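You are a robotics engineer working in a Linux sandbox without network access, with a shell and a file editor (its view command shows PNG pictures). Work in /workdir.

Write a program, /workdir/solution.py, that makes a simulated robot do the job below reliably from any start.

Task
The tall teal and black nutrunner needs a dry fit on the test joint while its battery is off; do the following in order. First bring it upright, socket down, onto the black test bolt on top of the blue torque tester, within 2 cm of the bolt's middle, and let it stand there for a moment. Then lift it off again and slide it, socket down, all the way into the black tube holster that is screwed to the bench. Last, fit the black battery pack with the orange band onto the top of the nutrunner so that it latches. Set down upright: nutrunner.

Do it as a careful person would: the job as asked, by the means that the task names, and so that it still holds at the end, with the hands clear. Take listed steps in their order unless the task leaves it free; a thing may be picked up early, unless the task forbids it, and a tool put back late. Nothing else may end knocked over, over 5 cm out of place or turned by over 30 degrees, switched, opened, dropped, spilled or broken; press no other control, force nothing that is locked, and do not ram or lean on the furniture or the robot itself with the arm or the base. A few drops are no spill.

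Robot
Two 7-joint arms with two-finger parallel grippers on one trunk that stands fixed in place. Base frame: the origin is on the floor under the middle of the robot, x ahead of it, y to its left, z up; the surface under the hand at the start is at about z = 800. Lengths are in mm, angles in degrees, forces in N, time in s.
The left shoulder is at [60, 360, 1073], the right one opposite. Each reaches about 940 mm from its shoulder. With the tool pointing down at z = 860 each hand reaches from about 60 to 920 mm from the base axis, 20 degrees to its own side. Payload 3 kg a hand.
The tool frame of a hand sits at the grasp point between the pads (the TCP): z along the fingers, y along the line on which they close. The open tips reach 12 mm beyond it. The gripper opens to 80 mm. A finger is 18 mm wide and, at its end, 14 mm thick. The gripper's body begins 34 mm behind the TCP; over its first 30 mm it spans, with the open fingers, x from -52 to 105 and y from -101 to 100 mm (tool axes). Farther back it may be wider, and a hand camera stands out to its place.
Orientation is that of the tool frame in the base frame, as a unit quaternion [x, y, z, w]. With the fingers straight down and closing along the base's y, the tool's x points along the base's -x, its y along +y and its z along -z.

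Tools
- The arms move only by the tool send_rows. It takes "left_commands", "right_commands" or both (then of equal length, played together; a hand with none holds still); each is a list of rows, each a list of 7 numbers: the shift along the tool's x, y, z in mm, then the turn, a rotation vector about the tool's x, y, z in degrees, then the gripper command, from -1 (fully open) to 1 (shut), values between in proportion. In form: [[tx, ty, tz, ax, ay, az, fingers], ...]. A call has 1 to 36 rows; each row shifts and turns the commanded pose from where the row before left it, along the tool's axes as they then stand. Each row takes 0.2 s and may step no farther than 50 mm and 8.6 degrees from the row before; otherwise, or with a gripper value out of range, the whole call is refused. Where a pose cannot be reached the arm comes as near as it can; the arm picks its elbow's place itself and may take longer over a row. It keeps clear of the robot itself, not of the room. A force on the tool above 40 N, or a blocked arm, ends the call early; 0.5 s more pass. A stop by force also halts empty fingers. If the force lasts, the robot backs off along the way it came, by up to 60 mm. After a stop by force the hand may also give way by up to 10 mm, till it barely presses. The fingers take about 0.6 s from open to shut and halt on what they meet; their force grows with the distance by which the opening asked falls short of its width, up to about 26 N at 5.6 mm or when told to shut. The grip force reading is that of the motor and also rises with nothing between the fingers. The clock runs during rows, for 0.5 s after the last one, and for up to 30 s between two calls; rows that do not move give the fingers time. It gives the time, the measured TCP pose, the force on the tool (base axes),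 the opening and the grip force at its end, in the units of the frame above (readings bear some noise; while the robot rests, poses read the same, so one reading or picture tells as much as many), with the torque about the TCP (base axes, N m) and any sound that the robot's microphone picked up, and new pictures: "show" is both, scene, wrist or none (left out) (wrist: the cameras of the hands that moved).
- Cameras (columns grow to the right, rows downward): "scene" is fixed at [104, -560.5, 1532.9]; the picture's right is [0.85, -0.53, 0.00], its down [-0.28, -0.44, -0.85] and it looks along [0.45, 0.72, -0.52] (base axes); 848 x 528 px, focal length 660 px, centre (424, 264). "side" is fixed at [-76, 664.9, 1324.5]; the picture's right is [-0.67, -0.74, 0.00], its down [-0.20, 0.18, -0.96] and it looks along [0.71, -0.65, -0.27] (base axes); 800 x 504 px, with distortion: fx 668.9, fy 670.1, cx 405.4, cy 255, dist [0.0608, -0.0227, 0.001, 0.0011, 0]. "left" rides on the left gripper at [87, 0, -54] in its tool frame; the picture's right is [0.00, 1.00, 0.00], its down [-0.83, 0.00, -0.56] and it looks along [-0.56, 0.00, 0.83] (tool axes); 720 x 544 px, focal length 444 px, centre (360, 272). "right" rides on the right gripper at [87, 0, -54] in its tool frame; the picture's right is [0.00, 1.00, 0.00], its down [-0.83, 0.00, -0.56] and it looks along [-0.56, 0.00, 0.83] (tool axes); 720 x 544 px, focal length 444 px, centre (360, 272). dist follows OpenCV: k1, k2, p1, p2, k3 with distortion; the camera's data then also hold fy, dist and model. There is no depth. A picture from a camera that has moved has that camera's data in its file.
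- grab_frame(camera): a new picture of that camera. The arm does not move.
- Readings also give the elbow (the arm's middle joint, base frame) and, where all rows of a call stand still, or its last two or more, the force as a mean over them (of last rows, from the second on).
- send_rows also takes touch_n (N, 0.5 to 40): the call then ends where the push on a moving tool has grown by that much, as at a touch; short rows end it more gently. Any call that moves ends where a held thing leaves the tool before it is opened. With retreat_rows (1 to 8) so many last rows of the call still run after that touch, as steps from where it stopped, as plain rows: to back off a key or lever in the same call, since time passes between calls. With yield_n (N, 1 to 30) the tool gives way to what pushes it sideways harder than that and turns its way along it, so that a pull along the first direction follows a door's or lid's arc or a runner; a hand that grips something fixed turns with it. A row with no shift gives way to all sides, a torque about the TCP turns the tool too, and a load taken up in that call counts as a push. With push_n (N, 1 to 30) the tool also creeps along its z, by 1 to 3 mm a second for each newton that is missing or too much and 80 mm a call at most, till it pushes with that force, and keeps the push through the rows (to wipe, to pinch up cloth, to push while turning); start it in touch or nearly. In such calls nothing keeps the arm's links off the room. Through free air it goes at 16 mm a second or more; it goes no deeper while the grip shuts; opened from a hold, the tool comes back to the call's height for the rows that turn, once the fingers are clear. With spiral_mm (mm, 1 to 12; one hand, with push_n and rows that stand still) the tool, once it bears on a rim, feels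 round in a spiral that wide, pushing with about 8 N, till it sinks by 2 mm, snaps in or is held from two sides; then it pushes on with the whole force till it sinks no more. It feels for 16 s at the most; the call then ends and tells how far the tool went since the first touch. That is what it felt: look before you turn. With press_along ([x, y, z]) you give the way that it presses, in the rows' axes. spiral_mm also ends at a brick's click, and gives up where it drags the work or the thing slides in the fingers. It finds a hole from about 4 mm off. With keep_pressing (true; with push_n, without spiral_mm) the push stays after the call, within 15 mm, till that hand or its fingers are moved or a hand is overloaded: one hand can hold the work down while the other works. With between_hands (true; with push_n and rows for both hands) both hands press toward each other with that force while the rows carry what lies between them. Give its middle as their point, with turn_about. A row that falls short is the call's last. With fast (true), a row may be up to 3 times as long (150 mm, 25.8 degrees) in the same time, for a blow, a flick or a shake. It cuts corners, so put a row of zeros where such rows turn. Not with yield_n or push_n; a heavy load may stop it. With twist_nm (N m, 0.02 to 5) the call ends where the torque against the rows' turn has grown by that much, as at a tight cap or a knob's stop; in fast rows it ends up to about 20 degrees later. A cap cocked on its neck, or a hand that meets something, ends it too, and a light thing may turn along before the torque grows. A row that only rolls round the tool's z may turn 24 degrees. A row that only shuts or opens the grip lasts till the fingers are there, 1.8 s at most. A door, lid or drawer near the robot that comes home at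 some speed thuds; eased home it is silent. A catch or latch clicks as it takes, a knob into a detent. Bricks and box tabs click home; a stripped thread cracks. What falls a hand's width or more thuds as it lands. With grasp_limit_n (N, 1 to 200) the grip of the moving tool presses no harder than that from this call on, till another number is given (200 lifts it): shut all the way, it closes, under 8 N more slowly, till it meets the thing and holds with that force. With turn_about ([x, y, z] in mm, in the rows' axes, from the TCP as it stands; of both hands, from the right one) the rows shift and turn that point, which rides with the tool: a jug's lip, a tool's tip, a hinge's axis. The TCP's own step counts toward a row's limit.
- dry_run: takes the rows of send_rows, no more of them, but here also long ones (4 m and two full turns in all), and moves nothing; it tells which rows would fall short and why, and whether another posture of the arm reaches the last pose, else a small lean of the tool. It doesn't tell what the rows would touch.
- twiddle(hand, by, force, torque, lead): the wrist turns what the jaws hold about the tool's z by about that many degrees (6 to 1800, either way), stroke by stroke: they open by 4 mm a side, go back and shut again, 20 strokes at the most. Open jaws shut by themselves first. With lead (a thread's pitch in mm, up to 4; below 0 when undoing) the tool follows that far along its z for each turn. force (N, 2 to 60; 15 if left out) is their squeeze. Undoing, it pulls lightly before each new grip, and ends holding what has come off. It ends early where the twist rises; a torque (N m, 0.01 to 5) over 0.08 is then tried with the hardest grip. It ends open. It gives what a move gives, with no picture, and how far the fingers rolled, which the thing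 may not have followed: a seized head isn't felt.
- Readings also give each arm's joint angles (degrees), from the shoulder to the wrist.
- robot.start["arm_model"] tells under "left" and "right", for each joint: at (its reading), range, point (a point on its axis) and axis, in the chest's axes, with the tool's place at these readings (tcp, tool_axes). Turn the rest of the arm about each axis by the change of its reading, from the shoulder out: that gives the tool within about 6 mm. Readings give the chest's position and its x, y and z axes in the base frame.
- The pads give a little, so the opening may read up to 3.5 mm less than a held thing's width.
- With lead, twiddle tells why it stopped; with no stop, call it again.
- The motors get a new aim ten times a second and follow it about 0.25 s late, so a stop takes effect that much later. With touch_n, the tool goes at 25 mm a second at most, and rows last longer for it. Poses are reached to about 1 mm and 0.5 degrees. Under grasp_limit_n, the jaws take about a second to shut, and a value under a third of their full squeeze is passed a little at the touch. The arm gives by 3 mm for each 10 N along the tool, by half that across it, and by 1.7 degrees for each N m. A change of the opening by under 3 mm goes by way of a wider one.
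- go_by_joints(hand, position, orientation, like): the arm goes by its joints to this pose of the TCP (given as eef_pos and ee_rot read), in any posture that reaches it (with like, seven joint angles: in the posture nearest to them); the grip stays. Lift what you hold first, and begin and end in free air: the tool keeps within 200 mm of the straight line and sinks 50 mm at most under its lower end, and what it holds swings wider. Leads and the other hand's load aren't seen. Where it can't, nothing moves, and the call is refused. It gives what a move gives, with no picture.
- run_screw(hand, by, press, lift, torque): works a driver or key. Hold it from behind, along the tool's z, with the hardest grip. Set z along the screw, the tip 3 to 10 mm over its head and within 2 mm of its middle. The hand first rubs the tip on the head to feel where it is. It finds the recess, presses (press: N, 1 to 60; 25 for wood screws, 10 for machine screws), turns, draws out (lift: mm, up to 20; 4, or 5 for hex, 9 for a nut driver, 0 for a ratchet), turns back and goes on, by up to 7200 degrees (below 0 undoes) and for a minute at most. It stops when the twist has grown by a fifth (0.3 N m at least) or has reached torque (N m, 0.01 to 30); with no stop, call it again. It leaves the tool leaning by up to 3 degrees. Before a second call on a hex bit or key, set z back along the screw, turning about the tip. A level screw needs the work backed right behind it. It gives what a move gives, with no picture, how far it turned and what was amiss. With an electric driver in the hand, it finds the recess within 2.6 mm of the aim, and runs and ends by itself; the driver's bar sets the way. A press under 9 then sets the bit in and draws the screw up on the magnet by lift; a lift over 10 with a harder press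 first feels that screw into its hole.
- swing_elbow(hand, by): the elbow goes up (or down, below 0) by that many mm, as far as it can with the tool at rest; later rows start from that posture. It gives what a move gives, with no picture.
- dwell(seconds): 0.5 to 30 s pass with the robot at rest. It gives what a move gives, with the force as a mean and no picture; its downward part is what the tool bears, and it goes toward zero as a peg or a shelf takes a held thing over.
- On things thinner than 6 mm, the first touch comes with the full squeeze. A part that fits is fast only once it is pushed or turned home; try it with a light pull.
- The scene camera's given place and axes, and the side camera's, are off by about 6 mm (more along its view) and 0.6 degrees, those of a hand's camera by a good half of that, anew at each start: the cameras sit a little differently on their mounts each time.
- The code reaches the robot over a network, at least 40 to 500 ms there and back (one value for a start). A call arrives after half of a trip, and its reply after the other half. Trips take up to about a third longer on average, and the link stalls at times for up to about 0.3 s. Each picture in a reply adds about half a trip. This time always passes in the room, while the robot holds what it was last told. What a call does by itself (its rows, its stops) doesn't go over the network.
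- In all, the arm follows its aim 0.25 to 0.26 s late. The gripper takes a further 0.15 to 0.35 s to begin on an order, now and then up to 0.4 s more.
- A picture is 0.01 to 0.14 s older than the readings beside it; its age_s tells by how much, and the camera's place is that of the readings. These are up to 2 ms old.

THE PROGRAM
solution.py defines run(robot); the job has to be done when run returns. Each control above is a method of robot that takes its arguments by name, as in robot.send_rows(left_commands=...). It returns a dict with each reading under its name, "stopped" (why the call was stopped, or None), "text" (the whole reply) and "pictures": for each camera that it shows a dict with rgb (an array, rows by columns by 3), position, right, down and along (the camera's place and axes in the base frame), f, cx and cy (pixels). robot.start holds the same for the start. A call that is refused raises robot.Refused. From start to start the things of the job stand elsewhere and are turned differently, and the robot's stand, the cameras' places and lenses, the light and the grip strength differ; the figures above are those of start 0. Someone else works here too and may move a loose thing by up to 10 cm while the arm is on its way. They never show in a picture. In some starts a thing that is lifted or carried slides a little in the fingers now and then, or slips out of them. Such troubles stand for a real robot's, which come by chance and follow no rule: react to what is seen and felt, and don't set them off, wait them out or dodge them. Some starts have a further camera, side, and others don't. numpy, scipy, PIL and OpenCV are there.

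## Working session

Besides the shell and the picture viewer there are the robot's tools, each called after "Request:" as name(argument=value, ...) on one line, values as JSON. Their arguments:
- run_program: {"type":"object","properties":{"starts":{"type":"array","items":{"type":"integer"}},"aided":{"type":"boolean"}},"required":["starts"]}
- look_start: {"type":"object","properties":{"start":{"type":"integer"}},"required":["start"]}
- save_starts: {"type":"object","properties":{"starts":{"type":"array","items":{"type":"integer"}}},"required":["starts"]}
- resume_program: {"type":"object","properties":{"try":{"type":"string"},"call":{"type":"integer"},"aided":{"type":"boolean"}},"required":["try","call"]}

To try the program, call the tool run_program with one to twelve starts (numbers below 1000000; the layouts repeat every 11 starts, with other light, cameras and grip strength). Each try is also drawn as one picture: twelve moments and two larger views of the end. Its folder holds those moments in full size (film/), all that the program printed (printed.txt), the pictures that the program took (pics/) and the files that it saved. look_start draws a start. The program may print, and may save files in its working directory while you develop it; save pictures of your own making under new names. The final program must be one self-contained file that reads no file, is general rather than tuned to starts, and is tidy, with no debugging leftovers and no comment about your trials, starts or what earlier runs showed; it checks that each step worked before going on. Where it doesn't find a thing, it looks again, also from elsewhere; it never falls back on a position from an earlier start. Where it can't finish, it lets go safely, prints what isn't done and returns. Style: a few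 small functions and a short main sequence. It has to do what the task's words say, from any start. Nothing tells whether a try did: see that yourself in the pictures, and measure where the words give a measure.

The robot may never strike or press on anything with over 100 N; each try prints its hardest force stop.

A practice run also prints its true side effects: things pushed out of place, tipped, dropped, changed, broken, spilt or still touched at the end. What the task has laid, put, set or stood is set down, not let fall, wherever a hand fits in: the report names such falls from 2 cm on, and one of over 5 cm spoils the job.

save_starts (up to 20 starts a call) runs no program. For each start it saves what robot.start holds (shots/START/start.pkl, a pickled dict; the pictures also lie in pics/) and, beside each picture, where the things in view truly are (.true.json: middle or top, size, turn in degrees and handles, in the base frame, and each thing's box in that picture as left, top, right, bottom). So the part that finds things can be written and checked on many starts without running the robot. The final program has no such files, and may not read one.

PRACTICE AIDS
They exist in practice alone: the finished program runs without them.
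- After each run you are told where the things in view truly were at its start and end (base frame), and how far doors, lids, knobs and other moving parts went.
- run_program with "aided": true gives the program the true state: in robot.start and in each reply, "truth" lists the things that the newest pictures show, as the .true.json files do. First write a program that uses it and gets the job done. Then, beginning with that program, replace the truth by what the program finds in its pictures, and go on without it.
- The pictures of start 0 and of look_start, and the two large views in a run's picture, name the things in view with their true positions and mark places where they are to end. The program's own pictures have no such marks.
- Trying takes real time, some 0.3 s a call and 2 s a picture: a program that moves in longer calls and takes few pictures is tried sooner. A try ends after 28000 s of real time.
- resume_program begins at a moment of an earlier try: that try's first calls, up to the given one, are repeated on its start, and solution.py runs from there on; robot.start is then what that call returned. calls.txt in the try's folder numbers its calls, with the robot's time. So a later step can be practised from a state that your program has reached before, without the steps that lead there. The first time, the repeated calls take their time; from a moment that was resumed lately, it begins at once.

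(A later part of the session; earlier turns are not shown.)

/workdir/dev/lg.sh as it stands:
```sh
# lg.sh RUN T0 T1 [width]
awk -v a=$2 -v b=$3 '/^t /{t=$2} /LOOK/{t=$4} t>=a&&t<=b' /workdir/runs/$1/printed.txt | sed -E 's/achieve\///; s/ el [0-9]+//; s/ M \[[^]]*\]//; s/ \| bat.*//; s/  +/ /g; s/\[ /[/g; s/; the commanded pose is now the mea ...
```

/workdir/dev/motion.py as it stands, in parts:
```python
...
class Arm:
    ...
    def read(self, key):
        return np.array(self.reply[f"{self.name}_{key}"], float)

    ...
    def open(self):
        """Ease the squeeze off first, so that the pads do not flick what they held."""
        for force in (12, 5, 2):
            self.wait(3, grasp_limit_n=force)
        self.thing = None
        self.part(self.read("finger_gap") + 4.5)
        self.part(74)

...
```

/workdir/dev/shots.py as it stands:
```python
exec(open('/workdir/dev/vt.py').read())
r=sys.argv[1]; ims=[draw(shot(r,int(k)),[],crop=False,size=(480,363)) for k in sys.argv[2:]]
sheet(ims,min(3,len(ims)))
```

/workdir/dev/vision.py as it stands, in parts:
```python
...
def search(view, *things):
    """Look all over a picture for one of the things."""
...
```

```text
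truly, at the end (base frame, mm): cordless nutrunner middle [721.0, 221.0, 955.0], turned -23.0 degrees; torque tester middle [680.0, 75.0, 826.0], turned -90.0 degrees; tool holster top [720.0, 220.0, 812.0], turned -90.0 degrees; battery pack middle [722.0, 222.0, 1121.0], turned -23.0 degrees; nutrunner trigger middle [732.0, 246.0, 1014.0], slid to -0.0 (shut 0.0, open 6.0); left nest clamp middle [705.0, -320.0, 882.0], turned to 0.0 degrees (shut 0.0, open 100.0); seat pan middle [729.0, -560.0, 843.0], turned -90.0 degrees; alignment pin middle [645.0, -250.0, 827.0], turned -70.0 degrees; pallet switch middle [675.0, 405.0, 882.0], turned to 0.0 degrees (shut 0.0, open 90.0); alignment pin middle [645.0, -215.0, 827.0], turned -90.0 degrees; emergency stop button middle [770.0, 390.0, 898.0], slid to 0.0 (shut 0.0, open 8.0); test bolt middle [700.0, 75.0, 856.0], turned to 0.0 degrees (shut 0.0, open 790.0); right nest clamp middle [705.0, -801.0, 882.0], turned to 0.0 degrees (shut 0.0, open 100.0)
truly, parts that move: nutrunner trigger slides from 0 (shut) to 6 (open) mm: -0 at the start, -0 to -0 on the way, -0 at the end; pallet switch turns from 0 (shut) to 90 (open) degrees: 0 at the start, 0 to 0 on the way, 0 at the end; left nest clamp turns from 0 (shut) to 100 (open) degrees: 0 at the start, 0 to 0 on the way, 0 at the end; right nest clamp turns from 0 (shut) to 100 (open) degrees: 0 at the start, 0 to 0 on the way, 0 at the end; direction switch slides from 0 (shut) to 12 (open) mm: 0 at the start, 0 to 0 on the way, 0 at the end; test bolt turns from 0 (shut) to 790 (open) degrees: 0 at the start, 0 to 0 on the way, 0 at the end; emergency stop button slides from 0 (shut) to 8 (open) mm: 0 at the start, 0 to 0 on the way, 0 at the end; scanner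 trigger slides from 0 (shut) to 4 (open) mm: -0 at the start, -0 to -0 on the way, -0 at the end
                                                                                                                                                                                                                                                                                                                                                                                                                                                                                                                                                                                                                                                                                                                                                                                                                                                                                                                                                                                                                                                                                                                                                                                                                                                                                                                                                                                                                                                                                                                                                                                                                                                                                                                                                                                                                                                                                                                                                                                                                                                                                                                                                                                                                                                                                                                                                                                              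                                                                                                                                                                                             RETURNED

start 85: the program ran to its end; ended at 403 s after 157 calls; force stops 0; side effects: none; picture: runs/057_start85/film.png
truly, at the start (base frame, mm): cordless nutrunner middle [450.0, -23.0, 940.0], turned 119.0 degrees; torque tester middle [680.0, 75.0, 826.0], turned -90.0 degrees; tool holster top [720.0, 220.0, 812.0], turned -90.0 degrees; direction switch middle [441.0, 6.0, 1062.0], slid to 0.0 (shut 0.0, open 12.0); nutrunner trigger middle [426.0, -36.0, 1000.0], slid to -0.0 (shut 0.0, open 6.0); left nest clamp middle [705.0, -319.0, 882.0], turned to 0.0 degrees (shut 0.0, open 100.0); pallet switch middle [675.0, 405.0, 882.0], turned to 0.0 degrees (shut 0.0, open 90.0); emergency stop button middle [770.0, 390.0, 898.0], slid to 0.0 (shut 0.0, open 8.0); battery pack middle [480.0, -150.0, 826.0], turned -90.0 degrees; alignment pin middle [645.0, -250.0, 827.0], turned -70.0 degrees; alignment pin middle [645.0, -215.0, 827.0], turned -90.0 degrees; test bolt middle [700.0, 75.0, 856.0], turned to 0.0 degrees (shut 0.0, open 790.0); flange bolt middle [645.0, -135.0, 826.0], turned -44.0 degrees; flange bolt middle [680.0, -135.0, 826.0], turned 25.0 degrees; flange bolt middle [645.0, -90.0, 826.0], turned -67.0 degrees; slide switch middle [675.0, 495.0, 882.0], turned to 0.0 degrees (shut 0.0, open 90.0)
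truly, at the end (base frame, mm): cordless nutrunner middle [721.0, 220.0, 956.0], turned -24.0 degrees; torque tester middle [680.0, 75.0, 826.0], turned -90.0 degrees; tool holster top [720.0, 220.0, 812.0], turned -90.0 degrees; battery pack middle [724.0, 220.0, 1122.0], turned -24.0 degrees; direction switch middle [748.0, 203.0, 1077.0], slid to 0.3 (shut 0.0, open 12.0); nutrunner trigger middle [733.0, 245.0, 1015.0], slid to -0.0 (shut 0.0, open 6.0); left nest clamp middle [705.0, -319.0, 882.0], turned to 0.0 degrees (shut 0.0, open 100.0); seat pan middle [729.0, -560.0, 843.0], turned -90.0 degrees; alignment pin middle [645.0, -250.0, 827.0], turned -70.0 degrees; pallet switch middle [675.0, 405.0, 882.0], turned to 0.0 degrees (shut 0.0, open 90.0); alignment pin middle [645.0, -215.0, 827.0], turned -90.0 degrees; emergency stop button middle [770.0, 390.0, 898.0], slid to 0.0 (shut 0.0, open 8.0); test bolt middle [700.0, 75.0, 856.0], turned to 0.0 degrees (shut 0.0, open 790.0); right nest clamp middle [705.0, -801.0, 882.0], turned to 0.0 degrees (shut 0.0, open 100.0)
truly, parts that move: direction switch slides from 0 (shut) to 12 (open) mm: 0 at the start, 0 to 0.3 on the way, 0.3 at the end; nutrunner trigger slides from 0 (shut) to 6 (open) mm: -0 at the start, -0 to -0 on the way, -0 at the end; left nest clamp turns from 0 (shut) to 100 (open) degrees: 0 at the start, 0 to 0 on the way, 0 at the end; pallet switch turns from 0 (shut) to 90 (open) degrees: 0 at the start, 0 to 0 on the way, 0 at the end; emergency stop button slides from 0 (shut) to 8 (open) mm: 0 at the start, 0 to 0 on the way, 0 at the end; test bolt turns from 0 (shut) to 790 (open) degrees: 0 at the start, 0 to 0 on the way, 0 at the end; slide switch turns from 0 (shut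) to 90 (open) degrees: 0 at the start, 0 to 0 on the way, 0 at the end; right nest clamp turns from 0 (shut) to 100 (open) degrees: 0 at the start, 0 to 0 on the way, 0 at the end
                                                                                                                                                                                                                                                                                                                                                                                                                                                                                                                                                                                                                                                                                                                                                                                                                                                                                                                                                                                                                                                                                                                                                                                                                                                                                                                                                                                                                                                                                                                                                                                                                                                                                                                                                                                                                                                                                                                                                                                                                                                                                                                                                                                                                                                                                                           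                                                                                                                                                                                                                                                                                RETURNED

start 86: the program ran to its end; ended at 411 s after 162 calls; force stops 0; side effects: none; picture: runs/057_start86/film.png
truly, at the start (base frame, mm): cordless nutrunner middle [543.0, 344.0, 940.0], turned -151.0 degrees; torque tester middle [730.0, 125.0, 826.0], turned -90.0 degrees; tool holster top [770.0, 270.0, 812.0], turned -90.0 degrees; direction switch middle [514.0, 335.0, 1062.0], slid to 0.0 (shut 0.0, open 12.0); nutrunner trigger middle [556.0, 320.0, 1000.0], slid to -0.0 (shut 0.0, open 6.0); pallet switch middle [725.0, 455.0, 882.0], turned to 0.0 degrees (shut 0.0, open 90.0); slide switch middle [725.0, 545.0, 882.0], turned to 0.0 degrees (shut 0.0, open 90.0)
truly, at the end (base frame, mm): cordless nutrunner middle [771.0, 271.0, 955.0], turned -23.0 degrees; torque tester middle [730.0, 125.0, 826.0], turned -90.0 degrees; tool holster top [770.0, 270.0, 812.0], turned -90.0 degrees; battery pack middle [772.0, 273.0, 1121.0], turned -23.0 degrees; direction switch middle [796.0, 255.0, 1077.0], slid to 0.0 (shut 0.0, open 12.0); nutrunner trigger middle [782.0, 297.0, 1014.0], slid to -0.0 (shut 0.0, open 6.0); seat pan middle [779.0, -510.0, 843.0], turned -90.0 degrees; left nest clamp middle [755.0, -269.0, 882.0], turned to 0.0 degrees (shut 0.0, open 100.0); pallet switch middle [725.0, 455.0, 882.0], turned to 0.0 degrees (shut 0.0, open 90.0); right nest clamp middle [755.0, -751.0, 882.0], turned to 0.0 degrees (shut 0.0, open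 100.0); emergency stop button middle [820.0, 440.0, 898.0], slid to 0.0 (shut 0.0, open 8.0); test bolt middle [750.0, 125.0, 856.0], turned to 0.0 degrees (shut 0.0, open 790.0); alignment pin middle [695.0, -200.0, 827.0], turned -70.0 degrees
truly, parts that move: direction switch slides from 0 (shut) to 12 (open) mm: 0 at the start, 0 to 0.1 on the way, 0 at the end; nutrunner trigger slides from 0 (shut) to 6 (open) mm: -0 at the start, -0 to -0 on the way, -0 at the end; pallet switch turns from 0 (shut) to 90 (open) degrees: 0 at the start, 0 to 0 on the way, 0 at the end; slide switch turns from 0 (shut) to 90 (open) degrees: 0 at the start, 0 to 0 on the way, 0 at the end; left nest clamp turns from 0 (shut) to 100 (open) degrees: 0 at the start, 0 to 0 on the way, 0 at the end; right nest clamp turns from 0 (shut) to 100 (open) degrees: 0 at the start, 0 to 0 on the way, 0 at the end; test bolt turns from 0 (shut) to 790 (open) degrees: 0 at the start, 0 to 0 on the way, 0 at the end; emergency stop button slides from 0 (shut) to 8 (open) mm: 0 at the start, 0 to 0 on the way, 0 at the end
                                                                                                                                                                                                                                                                                                                                                                                                                                                                                                                                                                                                                                                                                                                                                                                                                                                                                                                                                                                                                                                                                                                                                                                                                                                                                                                                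                                                                                                                                                                                                                                                                                                                                                                                                                                                                                                                                                                                                                                                                                                                                                                                                                                                                                                                                                                                                                                                                                                                                                                                                                                                           RETURNED

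start 87: the program ran to its end; ended at 396 s after 148 calls; force stops 0; side effects: none; picture: runs/057_start87/film.png
truly, at the start (base frame, mm): cordless nutrunner middle [586.0, 94.0, 940.0], turned -107.0 degrees; torque tester middle [680.0, 75.0, 826.0], turned -90.0 degrees; tool holster top [720.0, 220.0, 812.0], turned -90.0 degrees; direction switch middle [572.0, 68.0, 1062.0], slid to 0.0 (shut 0.0, open 12.0); nutrunner trigger middle [612.0, 86.0, 1000.0], slid to -0.0 (shut 0.0, open 6.0); left nest clamp middle [705.0, -319.0, 882.0], turned to 0.0 degrees (shut 0.0, open 100.0); pallet switch middle [675.0, 405.0, 882.0], turned to 0.0 degrees (shut 0.0, open 90.0)
truly, at the end (base frame, mm): cordless nutrunner middle [721.0, 221.0, 955.0], turned -23.0 degrees; torque tester middle [680.0, 75.0, 826.0], turned -90.0 degrees; tool holster top [720.0, 220.0, 812.0], turned -90.0 degrees; battery pack middle [722.0, 223.0, 1121.0], turned -24.0 degrees; direction switch middle [746.0, 205.0, 1077.0], slid to 0.2 (shut 0.0, open 12.0); nutrunner trigger middle [732.0, 247.0, 1015.0], slid to -0.0 (shut 0.0, open 6.0); left nest clamp middle [705.0, -319.0, 882.0], turned to 0.0 degrees (shut 0.0, open 100.0); seat pan middle [729.0, -560.0, 843.0], turned -90.0 degrees; alignment pin middle [645.0, -250.0, 827.0], turned -70.0 degrees; pallet switch middle [675.0, 405.0, 882.0], turned to 0.0 degrees (shut 0.0, open 90.0); alignment pin middle [645.0, -215.0, 827.0], turned -90.0 degrees; emergency stop button middle [770.0, 390.0, 898.0], slid to 0.0 (shut 0.0, open 8.0); test bolt middle [700.0, 75.0, 856.0], turned to -0.0 degrees (shut 0.0, open 790.0)
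truly, parts that move: direction switch slides from 0 (shut) to 12 (open) mm: 0 at the start, 0 to 0.2 on the way, 0.2 at the end; nutrunner trigger slides from 0 (shut) to 6 (open) mm: -0 at the start, -0 to -0 on the way, -0 at the end; left nest clamp turns from 0 (shut) to 100 (open) degrees: 0 at the start, 0 to 0 on the way, 0 at the end; pallet switch turns from 0 (shut) to 90 (open) degrees: 0 at the start, 0 to 0 on the way, 0 at the end; test bolt turns from 0 (shut) to 790 (open) degrees: 0 at the start, 0 to 0 on the way, -0 at the end; emergency stop button slides from 0 (shut) to 8 (open) mm: 0 at the start, 0 to 0 on the way, 0 at the end; scanner trigger slides from 0 (shut) to 4 (open) mm: -0 at the start, -0 to -0 on the way, -0 at the end; slide switch turns from 0 (shut) to 90 (open) degrees: 0 at the start, 0 to 0 on the way, 0 at the end
                                                                                                                                                                                                                                                                                                                                                                                                                                                                                                                                                                                                                                                                                                                                                                                                                                                                                                                                                                                                                                                                                                                                                                                                                                                                                                                                                                                                                                                                                                                                                                                       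                                                                                                                                                                                                                                                                                                                                                                                                                                                                                                                                                                                                                                                                                                                                                                                                                                                                                                                                                                                                    RETURNED

start 88: the program ran to its end; ended at 477 s after 187 calls; force stops 0; side effects: none; picture: runs/057_start88/film.png
truly, at the start (base frame, mm): cordless nutrunner middle [418.0, 140.0, 940.0], turned -103.0 degrees; torque tester middle [680.0, 75.0, 826.0], turned -90.0 degrees; tool holster top [720.0, 220.0, 812.0], turned -90.0 degrees; direction switch middle [405.0, 113.0, 1062.0], slid to 0.0 (shut 0.0, open 12.0); nutrunner trigger middle [444.0, 134.0, 1000.0], slid to -0.0 (shut 0.0, open 6.0)
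truly, at the end (base frame, mm): cordless nutrunner middle [721.0, 221.0, 954.0], turned -23.0 degrees; torque tester middle [680.0, 75.0, 826.0], turned -90.0 degrees; tool holster top [720.0, 220.0, 812.0], turned -90.0 degrees; battery pack middle [721.0, 224.0, 1120.0], turned -23.0 degrees; direction switch middle [746.0, 206.0, 1076.0], slid to 0.0 (shut 0.0, open 12.0); nutrunner trigger middle [731.0, 247.0, 1014.0], slid to -0.0 (shut 0.0, open 6.0); left nest clamp middle [705.0, -320.0, 882.0], turned to 0.0 degrees (shut 0.0, open 100.0); seat pan middle [729.0, -560.0, 843.0], turned -90.0 degrees; pallet switch middle [675.0, 405.0, 882.0], turned to 0.0 degrees (shut 0.0, open 90.0); alignment pin middle [645.0, -215.0, 827.0], turned -90.0 degrees; emergency stop button middle [770.0, 390.0, 898.0], slid to 0.0 (shut 0.0, open 8.0); test bolt middle [700.0, 75.0, 856.0], turned to 0.1 degrees (shut 0.0, open 790.0); right nest clamp middle [705.0, -801.0, 882.0], turned to 0.0 degrees (shut 0.0, open 100.0)
truly, parts that move: direction switch slides from 0 (shut) to 12 (open) mm: 0 at the start, 0 to 0.2 on the way, 0 at the end; nutrunner trigger slides from 0 (shut) to 6 (open) mm: -0 at the start, -0 to -0 on the way, -0 at the end; left nest clamp turns from 0 (shut) to 100 (open) degrees: 0 at the start, 0 to 0 on the way, 0 at the end; right nest clamp turns from 0 (shut) to 100 (open) degrees: 0 at the start, 0 to 0 on the way, 0 at the end; test bolt turns from 0 (shut) to 790 (open) degrees: 0 at the start, 0 to 0.2 on the way, 0.1 at the end; pallet switch turns from 0 (shut) to 90 (open) degrees: 0 at the start, 0 to 0 on the way, 0 at the end; emergency stop button slides from 0 (shut) to 8 (open) mm: 0 at the start, 0 to 0 on the way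, 0 at the end; scanner trigger slides from 0 (shut) to 4 (open) mm: -0 at the start, -0 to -0 on the way, -0 at the end
                                                                                                                                                                                                                                                                                                                                                                                                                                                                                                                                                                                                                                                                                                                                                                                                                                                                                                                                                                                                                                                                                                                                                                                                                                                                                                                                                                                                                                                                                                                                                                                                                                                                                                                                                                                                                                                                                                                                                                                                                                                                                                                                                                                                                                                                                                                                                                       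                                                                                                                                                                                                                    RETURNED

start 89: the program ran to its end; ended at 374 s after 150 calls; force stops 0; side effects: none; picture: runs/057_start89/film.png
truly, at the start (base frame, mm): cordless nutrunner middle [606.0, 155.0, 940.0], turned -34.0 degrees; torque tester middle [680.0, 125.0, 826.0], turned -90.0 degrees; tool holster top [720.0, 270.0, 812.0], turned -90.0 degrees; direction switch middle [627.0, 134.0, 1062.0], slid to 0.0 (shut 0.0, open 12.0); nutrunner trigger middle [621.0, 177.0, 1000.0], slid to -0.0 (shut 0.0, open 6.0); battery pack middle [480.0, -100.0, 826.0], turned -90.0 degrees; left nest clamp middle [705.0, -270.0, 882.0], turned to 0.0 degrees (shut 0.0, open 100.0)
truly, at the end (base frame, mm): cordless nutrunner middle [721.0, 271.0, 955.0], turned -22.0 degrees; torque tester middle [680.0, 125.0, 826.0], turned -90.0 degrees; tool holster top [720.0, 270.0, 812.0], turned -90.0 degrees; battery pack middle [722.0, 274.0, 1121.0], turned -21.0 degrees; direction switch middle [747.0, 257.0, 1077.0], slid to 0.2 (shut 0.0, open 12.0); nutrunner trigger middle [731.0, 297.0, 1014.0], slid to -0.0 (shut 0.0, open 6.0); seat pan middle [729.0, -510.0, 843.0], turned -90.0 degrees; left nest clamp middle [705.0, -270.0, 882.0], turned to 0.0 degrees (shut 0.0, open 100.0); right nest clamp middle [705.0, -751.0, 882.0], turned to 0.0 degrees (shut 0.0, open 100.0); pallet switch middle [675.0, 455.0, 882.0], turned to 0.0 degrees (shut 0.0, open 90.0); emergency stop button middle [770.0, 440.0, 898.0], slid to 0.0 (shut 0.0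, open 8.0); test bolt middle [700.0, 125.0, 856.0], turned to -0.0 degrees (shut 0.0, open 790.0); alignment pin middle [645.0, -200.0, 827.0], turned -70.0 degrees
truly, parts that move: direction switch slides from 0 (shut) to 12 (open) mm: 0 at the start, 0 to 0.2 on the way, 0.2 at the end; nutrunner trigger slides from 0 (shut) to 6 (open) mm: -0 at the start, -0 to -0 on the way, -0 at the end; left nest clamp turns from 0 (shut) to 100 (open) degrees: 0 at the start, 0 to 0 on the way, 0 at the end; right nest clamp turns from 0 (shut) to 100 (open) degrees: 0 at the start, 0 to 0 on the way, 0 at the end; test bolt turns from 0 (shut) to 790 (open) degrees: 0 at the start, 0 to 0 on the way, -0 at the end; pallet switch turns from 0 (shut) to 90 (open) degrees: 0 at the start, 0 to 0 on the way, 0 at the end; emergency stop button slides from 0 (shut) to 8 (open) mm: 0 at the start, 0 to 0 on the way, 0 at the end; scanner trigger slides from 0 (shut) to 4 (open) mm: -0 at the start, -0 to -0 on the way, -0 at the end
                                                                                                                                                                                                                                                                                                                                                                                                                                                                                                                                                                                                                                                                                                                                                                                                                                                                                                                                                                                                                                                                                                                                                                                                                                                                                                                                                                                                            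                                                                                                                                                                                                                                                                                                                                                                                                                                                                                                                                                                                                                                                                                                                                                                                                                                                                                                                                                                                                                                                                                                                                                                               RETURNED

start 90: the program ran to its end; ended at 550 s after 216 calls; force stops 1, the hardest at 40 N; side effects: none; picture: runs/057_start90/film.png
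truly, at the start (base frame, mm): cordless nutrunner middle [357.0, 190.0, 940.0], turned 133.0 degrees; torque tester middle [630.0, 75.0, 826.0], turned -90.0 degrees; tool holster top [670.0, 220.0, 812.0], turned -90.0 degrees; direction switch middle [341.0, 216.0, 1062.0], slid to 0.0 (shut 0.0, open 12.0); nutrunner trigger middle [337.0, 172.0, 1000.0], slid to -0.0 (shut 0.0, open 6.0); pallet switch middle [625.0, 405.0, 882.0], turned to 0.0 degrees (shut 0.0, open 90.0); emergency stop button middle [720.0, 390.0, 898.0], slid to 0.0 (shut 0.0, open 8.0); slide switch middle [625.0, 495.0, 882.0], turned to 0.0 degrees (shut 0.0, open 90.0); reset button middle [715.0, 495.0, 876.0], slid to -0.0 (shut 0.0, open 4.0); clamp switch middle [625.0, 585.0, 882.0], turned to 0.0 degrees (shut 0.0, open 90.0)
truly, at the end (base frame, mm): cordless nutrunner middle [671.0, 221.0, 954.0], turned -23.0 degrees; torque tester middle [630.0, 75.0, 826.0], turned -90.0 degrees; tool holster top [670.0, 220.0, 812.0], turned -90.0 degrees; battery pack middle [672.0, 222.0, 1120.0], turned -23.0 degrees; direction switch middle [697.0, 205.0, 1076.0], slid to 0.0 (shut 0.0, open 12.0); nutrunner trigger middle [682.0, 246.0, 1014.0], slid to -0.0 (shut 0.0, open 6.0); left nest clamp middle [655.0, -320.0, 882.0], turned to 0.0 degrees (shut 0.0, open 100.0); seat pan middle [679.0, -560.0, 843.0], turned -90.0 degrees; alignment pin middle [595.0, -250.0, 827.0], turned -70.0 degrees; pallet switch middle [625.0, 405.0, 882.0], turned to 0.0 degrees (shut 0.0, open 90.0); alignment pin middle [595.0, -215.0, 827.0], turned -90.0 degrees; emergency stop button middle [720.0, 390.0, 898.0], slid to 0.0 (shut 0.0, open 8.0); test bolt middle [650.0, 75.0, 856.0],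 turned to 0.1 degrees (shut 0.0, open 790.0)
truly, parts that move: direction switch slides from 0 (shut) to 12 (open) mm: 0 at the start, 0 to 0.1 on the way, 0 at the end; nutrunner trigger slides from 0 (shut) to 6 (open) mm: -0 at the start, -0 to -0 on the way, -0 at the end; pallet switch turns from 0 (shut) to 90 (open) degrees: 0 at the start, 0 to 0 on the way, 0 at the end; emergency stop button slides from 0 (shut) to 8 (open) mm: 0 at the start, 0 to 0 on the way, 0 at the end; slide switch turns from 0 (shut) to 90 (open) degrees: 0 at the start, 0 to 0 on the way, 0 at the end; reset button slides from 0 (shut) to 4 (open) mm: -0 at the start, -0 to -0 on the way, -0 at the end; clamp switch turns from 0 (shut) to 90 (open) degrees: 0 at the start, 0 to 0 on the way, 0 at the end; left nest clamp turns from 0 (shut) to 100 (open) degrees: 0 at the start, 0 to 0 on the way, 0 at the end
                                                                                                                                                                                                                                                                                                                                                                                                                                                                                                                                                                                                                                                                                                                                                                                                                                                                                                                                                                                                                                                                                                                                                                                                                                                                                                                                                                                                                                                                                                                                             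                                                                                                                                                                                                                                                                                                                                                                                                                                                                                                                                                                                                                                                                                                                                                                                                                                                                                                                                                                                                                                              RETURNED

start 92: the program ran to its end; ended at 370 s after 142 calls; force stops 0; side effects: none; picture: runs/057_start92/film.png
truly, at the start (base frame, mm): cordless nutrunner middle [399.0, 296.0, 940.0], turned -179.0 degrees; torque tester middle [680.0, 125.0, 826.0], turned -90.0 degrees; tool holster top [720.0, 270.0, 812.0], turned -90.0 degrees; direction switch middle [369.0, 301.0, 1062.0], slid to 0.0 (shut 0.0, open 12.0); nutrunner trigger middle [399.0, 269.0, 1000.0], slid to -0.0 (shut 0.0, open 6.0); pallet switch middle [675.0, 455.0, 882.0], turned to 0.0 degrees (shut 0.0, open 90.0); slide switch middle [675.0, 545.0, 882.0], turned to 0.0 degrees (shut 0.0, open 90.0); clamp switch middle [675.0, 635.0, 882.0], turned to 0.0 degrees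 (shut 0.0, open 90.0); emergency stop button middle [770.0, 440.0, 898.0], slid to 0.0 (shut 0.0, open 8.0)
truly, at the end (base frame, mm): cordless nutrunner middle [721.0, 271.0, 954.0], turned -22.0 degrees; torque tester middle [680.0, 125.0, 826.0], turned -90.0 degrees; tool holster top [720.0, 270.0, 812.0], turned -90.0 degrees; battery pack middle [722.0, 273.0, 1120.0], turned -22.0 degrees; direction switch middle [747.0, 256.0, 1076.0], slid to 0.1 (shut 0.0, open 12.0); nutrunner trigger middle [731.0, 297.0, 1014.0], slid to -0.0 (shut 0.0, open 6.0); seat pan middle [729.0, -510.0, 843.0], turned -90.0 degrees; left nest clamp middle [705.0, -270.0, 882.0], turned to 0.0 degrees (shut 0.0, open 100.0); right nest clamp middle [705.0, -751.0, 882.0], turned to 0.0 degrees (shut 0.0, open 100.0); pallet switch middle [675.0, 455.0, 882.0], turned to 0.0 degrees (shut 0.0, open 90.0); emergency stop button middle [770.0, 440.0, 898.0], slid to 0.0 (shut 0.0, open 8.0); test bolt middle [700.0, 125.0, 856.0], turned to 0.0 degrees (shut 0.0, open 790.0); alignment pin middle [645.0, -200.0, 827.0], turned -70.0 degrees
truly, parts that move: direction switch slides from 0 (shut) to 12 (open) mm: 0 at the start, 0 to 0.1 on the way, 0.1 at the end; nutrunner trigger slides from 0 (shut) to 6 (open) mm: -0 at the start, -0 to -0 on the way, -0 at the end; pallet switch turns from 0 (shut) to 90 (open) degrees: 0 at the start, 0 to 0 on the way, 0 at the end; slide switch turns from 0 (shut) to 90 (open) degrees: 0 at the start, 0 to 0 on the way, 0 at the end; clamp switch turns from 0 (shut) to 90 (open) degrees: 0 at the start, 0 to 0 on the way, 0 at the end; emergency stop button slides from 0 (shut) to 8 (open) mm: 0 at the start, 0 to 0 on the way, 0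 at the end; left nest clamp turns from 0 (shut) to 100 (open) degrees: 0 at the start, 0 to 0 on the way, 0 at the end; right nest clamp turns from 0 (shut) to 100 (open) degrees: 0 at the start, 0 to 0 on the way, 0 at the end
                                                                                                                                                                                                                                                                                                                                                                                                                                                                                                                                                                                                                                                                                                                                                                                                                                                                                                                                                                                                                                                                                                                                                                                                                                                                                                                                                                                                                                                                                                                                                                                                                                                                                                                                                                                                                                                                                                                                                                                                                                                                                                                                                                                                                                                           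                                                                                                                                                                                                                                                                                                                                RETURNED

start 93: the program ran to its end; ended at 1045 s after 343 calls; force stops 0; side effects: battery tipped; picture: runs/057_start93/film.png
truly, at the start (base frame, mm): cordless nutrunner middle [582.0, 83.0, 940.0], turned 170.0 degrees; torque tester middle [730.0, 125.0, 826.0], turned -90.0 degrees; tool holster top [770.0, 270.0, 812.0], turned -90.0 degrees; direction switch middle [554.0, 94.0, 1062.0], slid to 0.0 (shut 0.0, open 12.0); nutrunner trigger middle [577.0, 56.0, 1000.0], slid to -0.0 (shut 0.0, open 6.0); battery pack middle [530.0, -100.0, 826.0], turned -90.0 degrees; flange bolt middle [695.0, -85.0, 826.0], turned -44.0 degrees; left nest clamp middle [755.0, -269.0, 882.0], turned to 0.0 degrees (shut 0.0, open 100.0); flange bolt middle [695.0, -40.0, 826.0], turned -67.0 degrees; flange bolt middle [730.0, -85.0, 826.0], turned 25.0 degrees; alignment pin middle [695.0, -165.0, 827.0], turned -90.0 degrees; flange bolt middle [730.0, -40.0, 826.0], turned 2.0 degrees; flange bolt middle [695.0, 5.0, 826.0], turned -90.0 degrees; alignment pin middle [695.0, -200.0, 827.0], turned -70.0 degrees; flange bolt middle [730.0, 5.0, 826.0], turned -21.0 degrees; flange bolt middle [765.0, -40.0, 826.0], turned 71.0 degrees
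truly, at the end (base frame, mm): cordless nutrunner middle [770.0, 271.0, 955.0], turned -23.0 degrees; torque tester middle [730.0, 125.0, 826.0], turned -90.0 degrees; tool holster top [770.0, 270.0, 812.0], turned -90.0 degrees; direction switch middle [796.0, 256.0, 1077.0], slid to 0.1 (shut 0.0, open 12.0); nutrunner trigger middle [781.0, 297.0, 1015.0], slid to -0.0 (shut 0.0, open 6.0); test bolt middle [750.0, 125.0, 856.0], turned to 0.0 degrees (shut 0.0, open 790.0); battery pack middle [641.0, 107.0, 825.0], turned -66.0 degrees; flange bolt middle [695.0, 5.0, 826.0], turned -90.0 degrees; flange bolt middle [730.0, 5.0, 826.0], turned -21.0 degrees; seat pan middle [779.0, -510.0, 843.0], turned -90.0 degrees; flange bolt middle [695.0, -40.0, 826.0], turned -67.0 degrees; flange bolt middle [765.0, 5.0, 826.0], turned 48.0 degrees; left nest clamp middle [755.0, -269.0, 882.0], turned to 0.0 degrees (shut 0.0, open 100.0); flange bolt middle [730.0, -40.0, 826.0], turned 2.0 degrees; flange bolt middle [765.0, -40.0, 826.0], turned 71.0 degrees; bolt tray middle [730.0, -40.0, 818.0], turned -90.0 degrees
truly, parts that move: direction switch slides from 0 (shut) to 12 (open) mm: 0 at the start, 0 to 0.1 on the way, 0.1 at the end; nutrunner trigger slides from 0 (shut) to 6 (open) mm: -0 at the start, -0 to -0 on the way, -0 at the end; left nest clamp turns from 0 (shut) to 100 (open) degrees: 0 at the start, 0 to 0 on the way, 0 at the end; right nest clamp turns from 0 (shut) to 100 (open) degrees: 0 at the start, 0 to 0 on the way, 0 at the end; test bolt turns from 0 (shut) to 790 (open) degrees: 0 at the start, 0 to 0 on the way, 0 at the end; pallet switch turns from 0 (shut) to 90 (open) degrees: 0 at the start, 0 to 0 on the way, 0 at the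 end; emergency stop button slides from 0 (shut) to 8 (open) mm: 0 at the start, 0 to 0 on the way, 0 at the end; scanner trigger slides from 0 (shut) to 4 (open) mm: -0 at the start, -0 to -0 on the way, -0 at the end
                                                                                                                                                                                                                                                                                                                                                                                                                                                                                                                                                                                                                                                                                                                                                                                                                                                                                                                                                                                                                                                                                                                                                                                                                                                                                                                                                                                                                                                                                                                                                                                                                                                                                                                                                                                                                                                                                                                                                                                                                                                                                                                                                                                                                                                                     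                                                                                                                                                                                                                                                                                                                      RETURNED

start 113: the program ran to its end; ended at 373 s after 157 calls; force stops 0; side effects: none; picture: runs/057_start113/film.png
truly, at the start (base frame, mm): cordless nutrunner middle [489.0, 30.0, 940.0], turned 113.0 degrees; torque tester middle [730.0, 75.0, 826.0], turned -90.0 degrees; tool holster top [770.0, 220.0, 812.0], turned -90.0 degrees; direction switch middle [483.0, 59.0, 1062.0], slid to 0.0 (shut 0.0, open 12.0); nutrunner trigger middle [464.0, 19.0, 1000.0], slid to -0.0 (shut 0.0, open 6.0); battery pack middle [530.0, -150.0, 826.0], turned -90.0 degrees; pallet switch middle [725.0, 405.0, 882.0], turned to 0.0 degrees (shut 0.0, open 90.0); flange bolt middle [695.0, -135.0, 826.0], turned -44.0 degrees; flange bolt middle [695.0, -90.0, 826.0], turned -67.0 degrees; flange bolt middle [695.0, -45.0, 826.0], turned -90.0 degrees; flange bolt middle [730.0, -135.0, 826.0], turned 25.0 degrees; flange bolt middle [730.0, -90.0, 826.0], turned 2.0 degrees; alignment pin middle [695.0, -215.0, 827.0], turned -90.0 degrees; flange bolt middle [730.0, -45.0, 826.0], turned -21.0 degrees; left nest clamp middle [755.0, -320.0, 882.0], turned to 0.0 degrees (shut 0.0, open 100.0); alignment pin middle [695.0, -250.0, 827.0], turned -70.0 degrees
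truly, at the end (base frame, mm): cordless nutrunner middle [771.0, 221.0, 956.0], turned -25.0 degrees; torque tester middle [730.0, 75.0, 826.0], turned -90.0 degrees; tool holster top [770.0, 220.0, 812.0], turned -90.0 degrees; battery pack middle [772.0, 222.0, 1122.0], turned -25.0 degrees; direction switch middle [796.0, 204.0, 1078.0], slid to 0.2 (shut 0.0, open 12.0); nutrunner trigger middle [783.0, 246.0, 1016.0], slid to -0.0 (shut 0.0, open 6.0); left nest clamp middle [755.0, -320.0, 882.0], turned to 0.0 degrees (shut 0.0, open 100.0); seat pan middle [779.0, -560.0, 843.0], turned -90.0 degrees; pallet switch middle [725.0, 405.0, 882.0], turned to 0.0 degrees (shut 0.0, open 90.0); alignment pin middle [695.0, -250.0, 827.0], turned -70.0 degrees; emergency stop button middle [820.0, 390.0, 898.0], slid to 0.0 (shut 0.0, open 8.0); test bolt middle [750.0, 75.0, 856.0], turned to 0.0 degrees (shut 0.0, open 790.0); alignment pin middle [695.0, -215.0, 827.0], turned -90.0 degrees
truly, parts that move: direction switch slides from 0 (shut) to 12 (open) mm: 0 at the start, 0 to 0.2 on the way, 0.2 at the end; nutrunner trigger slides from 0 (shut) to 6 (open) mm: -0 at the start, -0 to -0 on the way, -0 at the end; pallet switch turns from 0 (shut) to 90 (open) degrees: 0 at the start, 0 to 0 on the way, 0 at the end; left nest clamp turns from 0 (shut) to 100 (open) degrees: 0 at the start, 0 to 0 on the way, 0 at the end; emergency stop button slides from 0 (shut) to 8 (open) mm: 0 at the start, 0 to 0 on the way, 0 at the end; test bolt turns from 0 (shut) to 790 (open) degrees: 0 at the start, 0 to 0 on the way, 0 at the end; scanner trigger slides from 0 (shut) to 4 (open) mm: -0 at the start, -0 to -0 on the way, -0 at the end; slide switch turns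 from 0 (shut) to 90 (open) degrees: 0 at the start, 0 to 0 on the way, 0 at the end
                                                                                                                                                                                                                                                                                                                                                                                                                                                                                                                                                                                                                                                                                                                                                                                                                                                                                                                                                                                                                                                                                                                                                                                                                                                                                                                                                                                                                                                                                                                                                                                                                                                                                                                                                                                                                                                                                                                                                                                                                                                                                                                                                                                                                                                                                                                                                                                                           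                                                                                                                                                                                RETURNED
```

```bash
cd /workdir; python dev/brief.py 057 600 | sed 's/battery slipped out of the left hand\.//g; s/SLIP fit_battery\/carry\/move/Bslip/g'; cat > dev/depth.py <<'E'
import glob,re,sys
for f in sorted(glob.glob(f'/workdir/runs/{sys.argv[1]}*/printed.txt')):
    L=open(f).read().split('\n'); d={}
    z=lambda l: float(re.search(r'\[\s*(\S+)\s+(\S+)\s+(\S+)\s*\]',l)[3])
    for i,l in enumerate(L):
        if 'cal torque' in l: d['cal']=z(l)
        if 'fit nutrunner' in l and 'seat' not in d: d['fit']=z(l)
        if 'stands_free/let_go/open/wait' in l: d['seat']=z(l)
        if 'LOOK' in l and 'stands_free/see_at' in l: d.setdefault('tilts',[]).append(l.split('|')[1].split()[-1] if 'cor' in l.split('|')[1] else '?')
        if 'leave_standing/step_off ' in l: d['hop']=z(l)
        if 'LOOK' in l and 'leave_standing' in l: d['see']=z(L[i+1])
        if 'leave_standing/move' in l: d['centre']=z(l)
        if 'holster' in l and 'reach_for/hold' in l: d.setdefault('hold2',z(l))
    print(f.split('/')[-2],' '.join(f'{k} {v}' for k,v in d.items()))
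E
python dev/depth.py 057
```

```text
== 057_start78 RETURNED ['341.9'] hold62 p-1 hold62 p-2 p-2 hold49 SNAP
== 057_start83 RETURNED ['443.3'] hold62 p6 p7 p6 p6 p6 p0 hold62 p0 p2 hold49 SNAP
== 057_start84 RETURNED ['451.5'] hold62 p0 hold62 p-2 p0 hold49 Bslip [337s #27]  hold50 SNAP
== 057_start85 RETURNED ['402.9'] hold61 p6 p6 p0 hold61 p-1 p1 hold50 SNAP
== 057_start86 RETURNED ['410.5'] hold61 p5 p6 p6 p6 p0 hold62 p-1 p0 hold49 SNAP
== 057_start87 RETURNED ['395.3'] hold62 p-1 hold62 p-1 p1 hold50 SNAP
== 057_start88 RETURNED ['477.2'] hold61 p-1 p0 hold61 p-2 p0 hold50 SNAP
== 057_start89 RETURNED ['373.8'] hold62 p0 hold62 p33 p-1 p0 hold49 SNAP
== 057_start90 RETURNED ['550.3'] hold62 [88s #7] Trouble: a move fell short (stopped in row 3 (le down hold62 p-1 p0 hold61 p-1 p9 p-2 hold49 SNAP
== 057_start92 RETURNED ['370.3'] hold62 p0 hold62 p-1 p-1 hold50 SNAP
== 057_start93 RETURNED ['1044.7'] hold62 p6 p0 hold62 p34 p34 p34 p34 p34 p0 p0 hold49 Bslip [386s #32]  hold50 Bslip [454s #38]  [480s #40] battery is not where it was seen. touch532 [548s #44] battery could not be grasped. touch593 [609s #48] battery could not be grasped. touch655 [671s #52] battery could not be grasped. touch716 [732s #56] battery could not be grasped. touch778 [794s #60] battery could not be grasped. touch840 [856s #64] battery could not be grasped. touch901 [918s #68] battery could not be 
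== 057_start113 RETURNED ['373.1'] hold61 p6 p6 p0 hold61 p-1 p1 hold50 SNAP
057_start113 fit 800.7 cal 800.0 seat 1116.0 tilts ['0'] hop 1118.5 see 854.6 centre 1118.2 hold2 1115.5
057_start78 fit 799.2 cal 799.4 seat 1113.6 tilts ['0'] hop 1117.5 see 853.9 centre 1117.4 hold2 1113.7
057_start83 fit 801.0 cal 800.6 seat 1115.6 tilts ['0'] hop 1119.9 see 855.8 centre 1119.0 hold2 1115.8
057_start84 fit 799.2 cal 799.7 seat 1124.9 tilts ['0'] hop 1129.0 see 854.3 centre 1129.5 hold2 1114.2
057_start85 fit 799.4 cal 799.7 seat 1113.7 tilts ['0'] hop 1116.9 see 854.1 centre 1117.9 hold2 1114.9
057_start86 fit 799.9 cal 799.9 seat 1115.1 tilts ['0'] hop 1118.4 see 854.3 centre 1119.3 hold2 1114.8
057_start87 fit 799.4 cal 799.6 seat 1114.9 tilts ['0'] hop 1117.7 see 853.8 centre 1117.9 hold2 1114.3
057_start88 fit 799.2 cal 799.7 seat 1112.4 tilts ['3', '0'] hop 1115.6 see 853.8 centre 1115.9 hold2 1114.3
057_start89 fit 799.6 cal 799.6 seat 1114.7 tilts ['0'] hop 1118.0 see 854.3 centre 1117.6 hold2 1113.3
057_start90 fit 799.5 cal 799.6 seat 1115.2 tilts ['3', '0'] hop 1119.5 see 854.1 centre 1118.3 hold2 1112.1
057_start92 fit 800.7 cal 800.7 seat 1115.0 tilts ['0'] hop 1117.9 see 855.3 centre 1117.7 hold2 1114.5
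057_start93 fit 801.3 cal 800.4 seat 1114.7 tilts ['0'] hop 1118.1 see 855.4 centre 1118.3 hold2 1113.9
```

```bash
cd /workdir; sh dev/lg.sh 057_start93 436 552 220 | sed 's/fit_battery\///'; grep "LOOK" runs/057_start93/printed.txt | sed -n 38,46p | sed -E 's/\| cor [^|]*//' | cut -c1-170; python dev/shots.py 057_start93 39 40 41 42 43 44
```

```text
t 439.1 take_hold/reach_for/move [571.4 140.8 828.8] yaw -113 F [-0.1 0.2 -0.1] gap 79.5 0.1 
t 441.2 lift_battery/reach_for/hold/wait [571.5 140.8 828.8] yaw -113 F [0.1 0. 0.1] gap 50.1 28.8 
t 443.7 lift_battery/shift/move [570.5 140.3 851.9] yaw -113 F [-0.2 0. -3.5] gap 50.1 29.0 
 LOOK 37 t 444.6 lift_battery/look_at_load | cor [770.0, 271.0, 955.0] -23.0 1
 near 0.91 0 [571. 141.6 824.2] yaw 157.2 tilt 0.5
 held [1.5 0.1 27.7] 1.71
 LOOK 38 t 445.6 lift_battery | cor [770.0, 271.0, 955.0] -23.0 1
 gold 0.39 -31.00
t 448.3 carry/move [571.4 139.4 888.4] yaw -113 F [-0. -0.1 -3.7] gap 50.1 29.1 
t 450.8 carry/move [564.9 143.7 888.3] yaw -113 F [-0.2 0.1 -3.6] gap 50.1 29.3 
t 454.9 carry/move [561.8 145. 1163. ] yaw -114 F [-0.2 -0. -0.2] gap 0.3 22.7 STOP ['heard: thud', 'stopped in row 17 (left hand): the held thing left the tool'] 
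Trouble: the battery slipped out of the left hand.
t 457.0 rise/part/wait [561.8 145. 1162.9] yaw -114 F [0.2 -0. -0.1] gap 79.8 0.0 
t 459.6 clear_hand/rise/move [562.6 145.5 1169.5] yaw -114 F [-0. -0.4 0.2] gap 79.8 0.0 
t 464.7 find/lookouts/move [418.8 141.2 1391.5] yaw -0 F [-0.1 -0.3 -0.1] gap 79.8 0.0 
 LOOK 39 t 465.6 lift_battery/find/lookouts | cor [770.0, 271.0, 955.0] -23.0 1
 fit battery 0.74 0.53 [641.8 107.8 800. ] yaw 2.8 tilt 0.0
t 474.4 take_hold/reach_for/move [643. 107.9 1167.6] yaw -87 F [-0.3 -0.1 -0.2] gap 79.8 0.0 
t 480.8 take_hold/reach_for/move [641.2 108. 1049.9] yaw -87 F [0. 0. -0.1] gap 79.8 0.1 
 LOOK 40 t 481.7 lift_battery/take_hold/reach_for | cor [770.0, 271.0, 955.0] -23.0 1
 fit battery 0.46 0.58 [641.2 107.6 800.2] yaw 2.0 tilt 0.0
Trouble: the battery is not where it was seen.
t 483.4 rise/part/wait [641.2 108. 1049.9] yaw -87 F [0. 0. -0.] gap 79.8 0.1 
t 489.3 clear_hand/rise/move [641.1 108.1 1171.4] yaw -87 F [-0.4 -0.4 -0.1] gap 79.8 0.1 
t 494.0 find/lookouts/move [649.6 119. 1269.6] yaw -180 F [0.2 -0. 0. ] gap 79.8 0.1 
 LOOK 41 t 494.9 lift_battery/find/lookouts | cor [770.0, 271.0, 955.0] -23.0 1
 fit battery 0.84 0.73 [616.1 106.5 825. ] yaw 3.2 tilt 90.0
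t 501.9 take_hold/reach_for/move [642.9 107.4 1169.5] yaw -177 F [-0.1 -0.1 -0.1] gap 79.8 0.1 
t 508.6 take_hold/reach_for/move [645.1 107.9 1045.6] yaw -177 F [-0.2 -0.1 0. ] gap 79.8 0.1 
 LOOK 42 t 509.5 lift_battery/take_hold/reach_for | cor [770.0, 271.0, 955.0] -23.0 1
 fit battery 1.00 0.82 [615.6 105.9 824.7] yaw 3.3 tilt 90.0
t 512.1 take_hold/reach_for/move [642.9 107.8 1045.7] yaw -177 F [0.1 -0.2 0.2] gap 79.8 0.0 
t 516.7 take_hold/reach_for/move [643.7 107.8 975.5] yaw -177 F [-0.2 -0.2 -0.2] gap 79.8 0.1 
 LOOK 43 t 517.6 lift_battery/take_hold/reach_for | cor [770.0, 271.0, 955.0] -23.0 1
 fit battery 0.81 0.79 [616. 106. 825.] yaw 3.1 tilt 90.0
t 520.3 take_hold/reach_for/move [644.5 107.8 974.5] yaw -177 F [0.2 0.2 -0. ] gap 79.8 0.1 
t 524.8 take_hold/reach_for/move [643.2 107.4 906.7] yaw -177 F [0.2 -0.1 0.1] gap 79.8 0.1 
 LOOK 44 t 525.7 lift_battery/take_hold/reach_for | cor [770.0, 271.0, 955.0] -23.0 1
 fit battery 0.60 0.64 [615.8 105.8 825.1] yaw 3.2 tilt 90.0
t 528.4 take_hold/reach_for/move [644.1 108.3 905.2] yaw -177 F [-0.4 -0.1 0. ] gap 79.8 0.0 
t 532.1 take_hold/reach_for/move [645.1 106.5 846.7] yaw -177 F [-0.8 0.3 0.7] gap 79.8 0.0 STOP ['stopped in row 13 (left hand): touch'] 
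t 533.7 lift_battery/rise/part/wait [644.6 107.3 847. ] yaw -177 F [-0.5 -0.1 0.6] gap 79.8 0.0 
t 541.0 lift_battery/rise/move/move [644.2 107. 1008.7] yaw -177 F [0.2 -0. 0. ] gap 79.8 0.0 
t 548.3 lift_battery/rise/move/move [644.2 106.5 1170.9] yaw -177 F [-0.1 -0.3 -0.1] gap 79.8 0.0 
Trouble: the battery could not be grasped.
t 549.8 rise/part/wait [644.2 106.6 1170.9] yaw -177 F [-0.1 0.1 -0.2] gap 79.8 0.1 
   LOOK 37 t 444.6 achieve/fit_battery/lift_battery/look_at_load | bat [571.0, 141.0, 849.0] -23.0 0
   LOOK 38 t 445.6 achieve/fit_battery/lift_battery | bat [571.0, 141.0, 849.0] -23.0 0
   LOOK 39 t 465.6 achieve/fit_battery/lift_battery/find/lookouts 
   LOOK 40 t 481.7 achieve/fit_battery/lift_battery/take_hold/reach_for | bat [641.0, 107.0, 825.0] -66.0 90
   LOOK 41 t 494.9 achieve/fit_battery/lift_battery/find/lookouts | bat [641.0, 107.0, 825.0] -66.0 90
   LOOK 42 t 509.5 achieve/fit_battery/lift_battery/take_hold/reach_for | bat [641.0, 107.0, 825.0] -66.0 90
   LOOK 43 t 517.6 achieve/fit_battery/lift_battery/take_hold/reach_for | bat [641.0, 107.0, 825.0] -66.0 90
   LOOK 44 t 525.7 achieve/fit_battery/lift_battery/take_hold/reach_for | bat [641.0, 107.0, 825.0] -66.0 90
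   LOOK 45 t 556.1 achieve/fit_battery/lift_battery/find/lookouts | bat [641.0, 107.0, 825.0] -66.0 90
```

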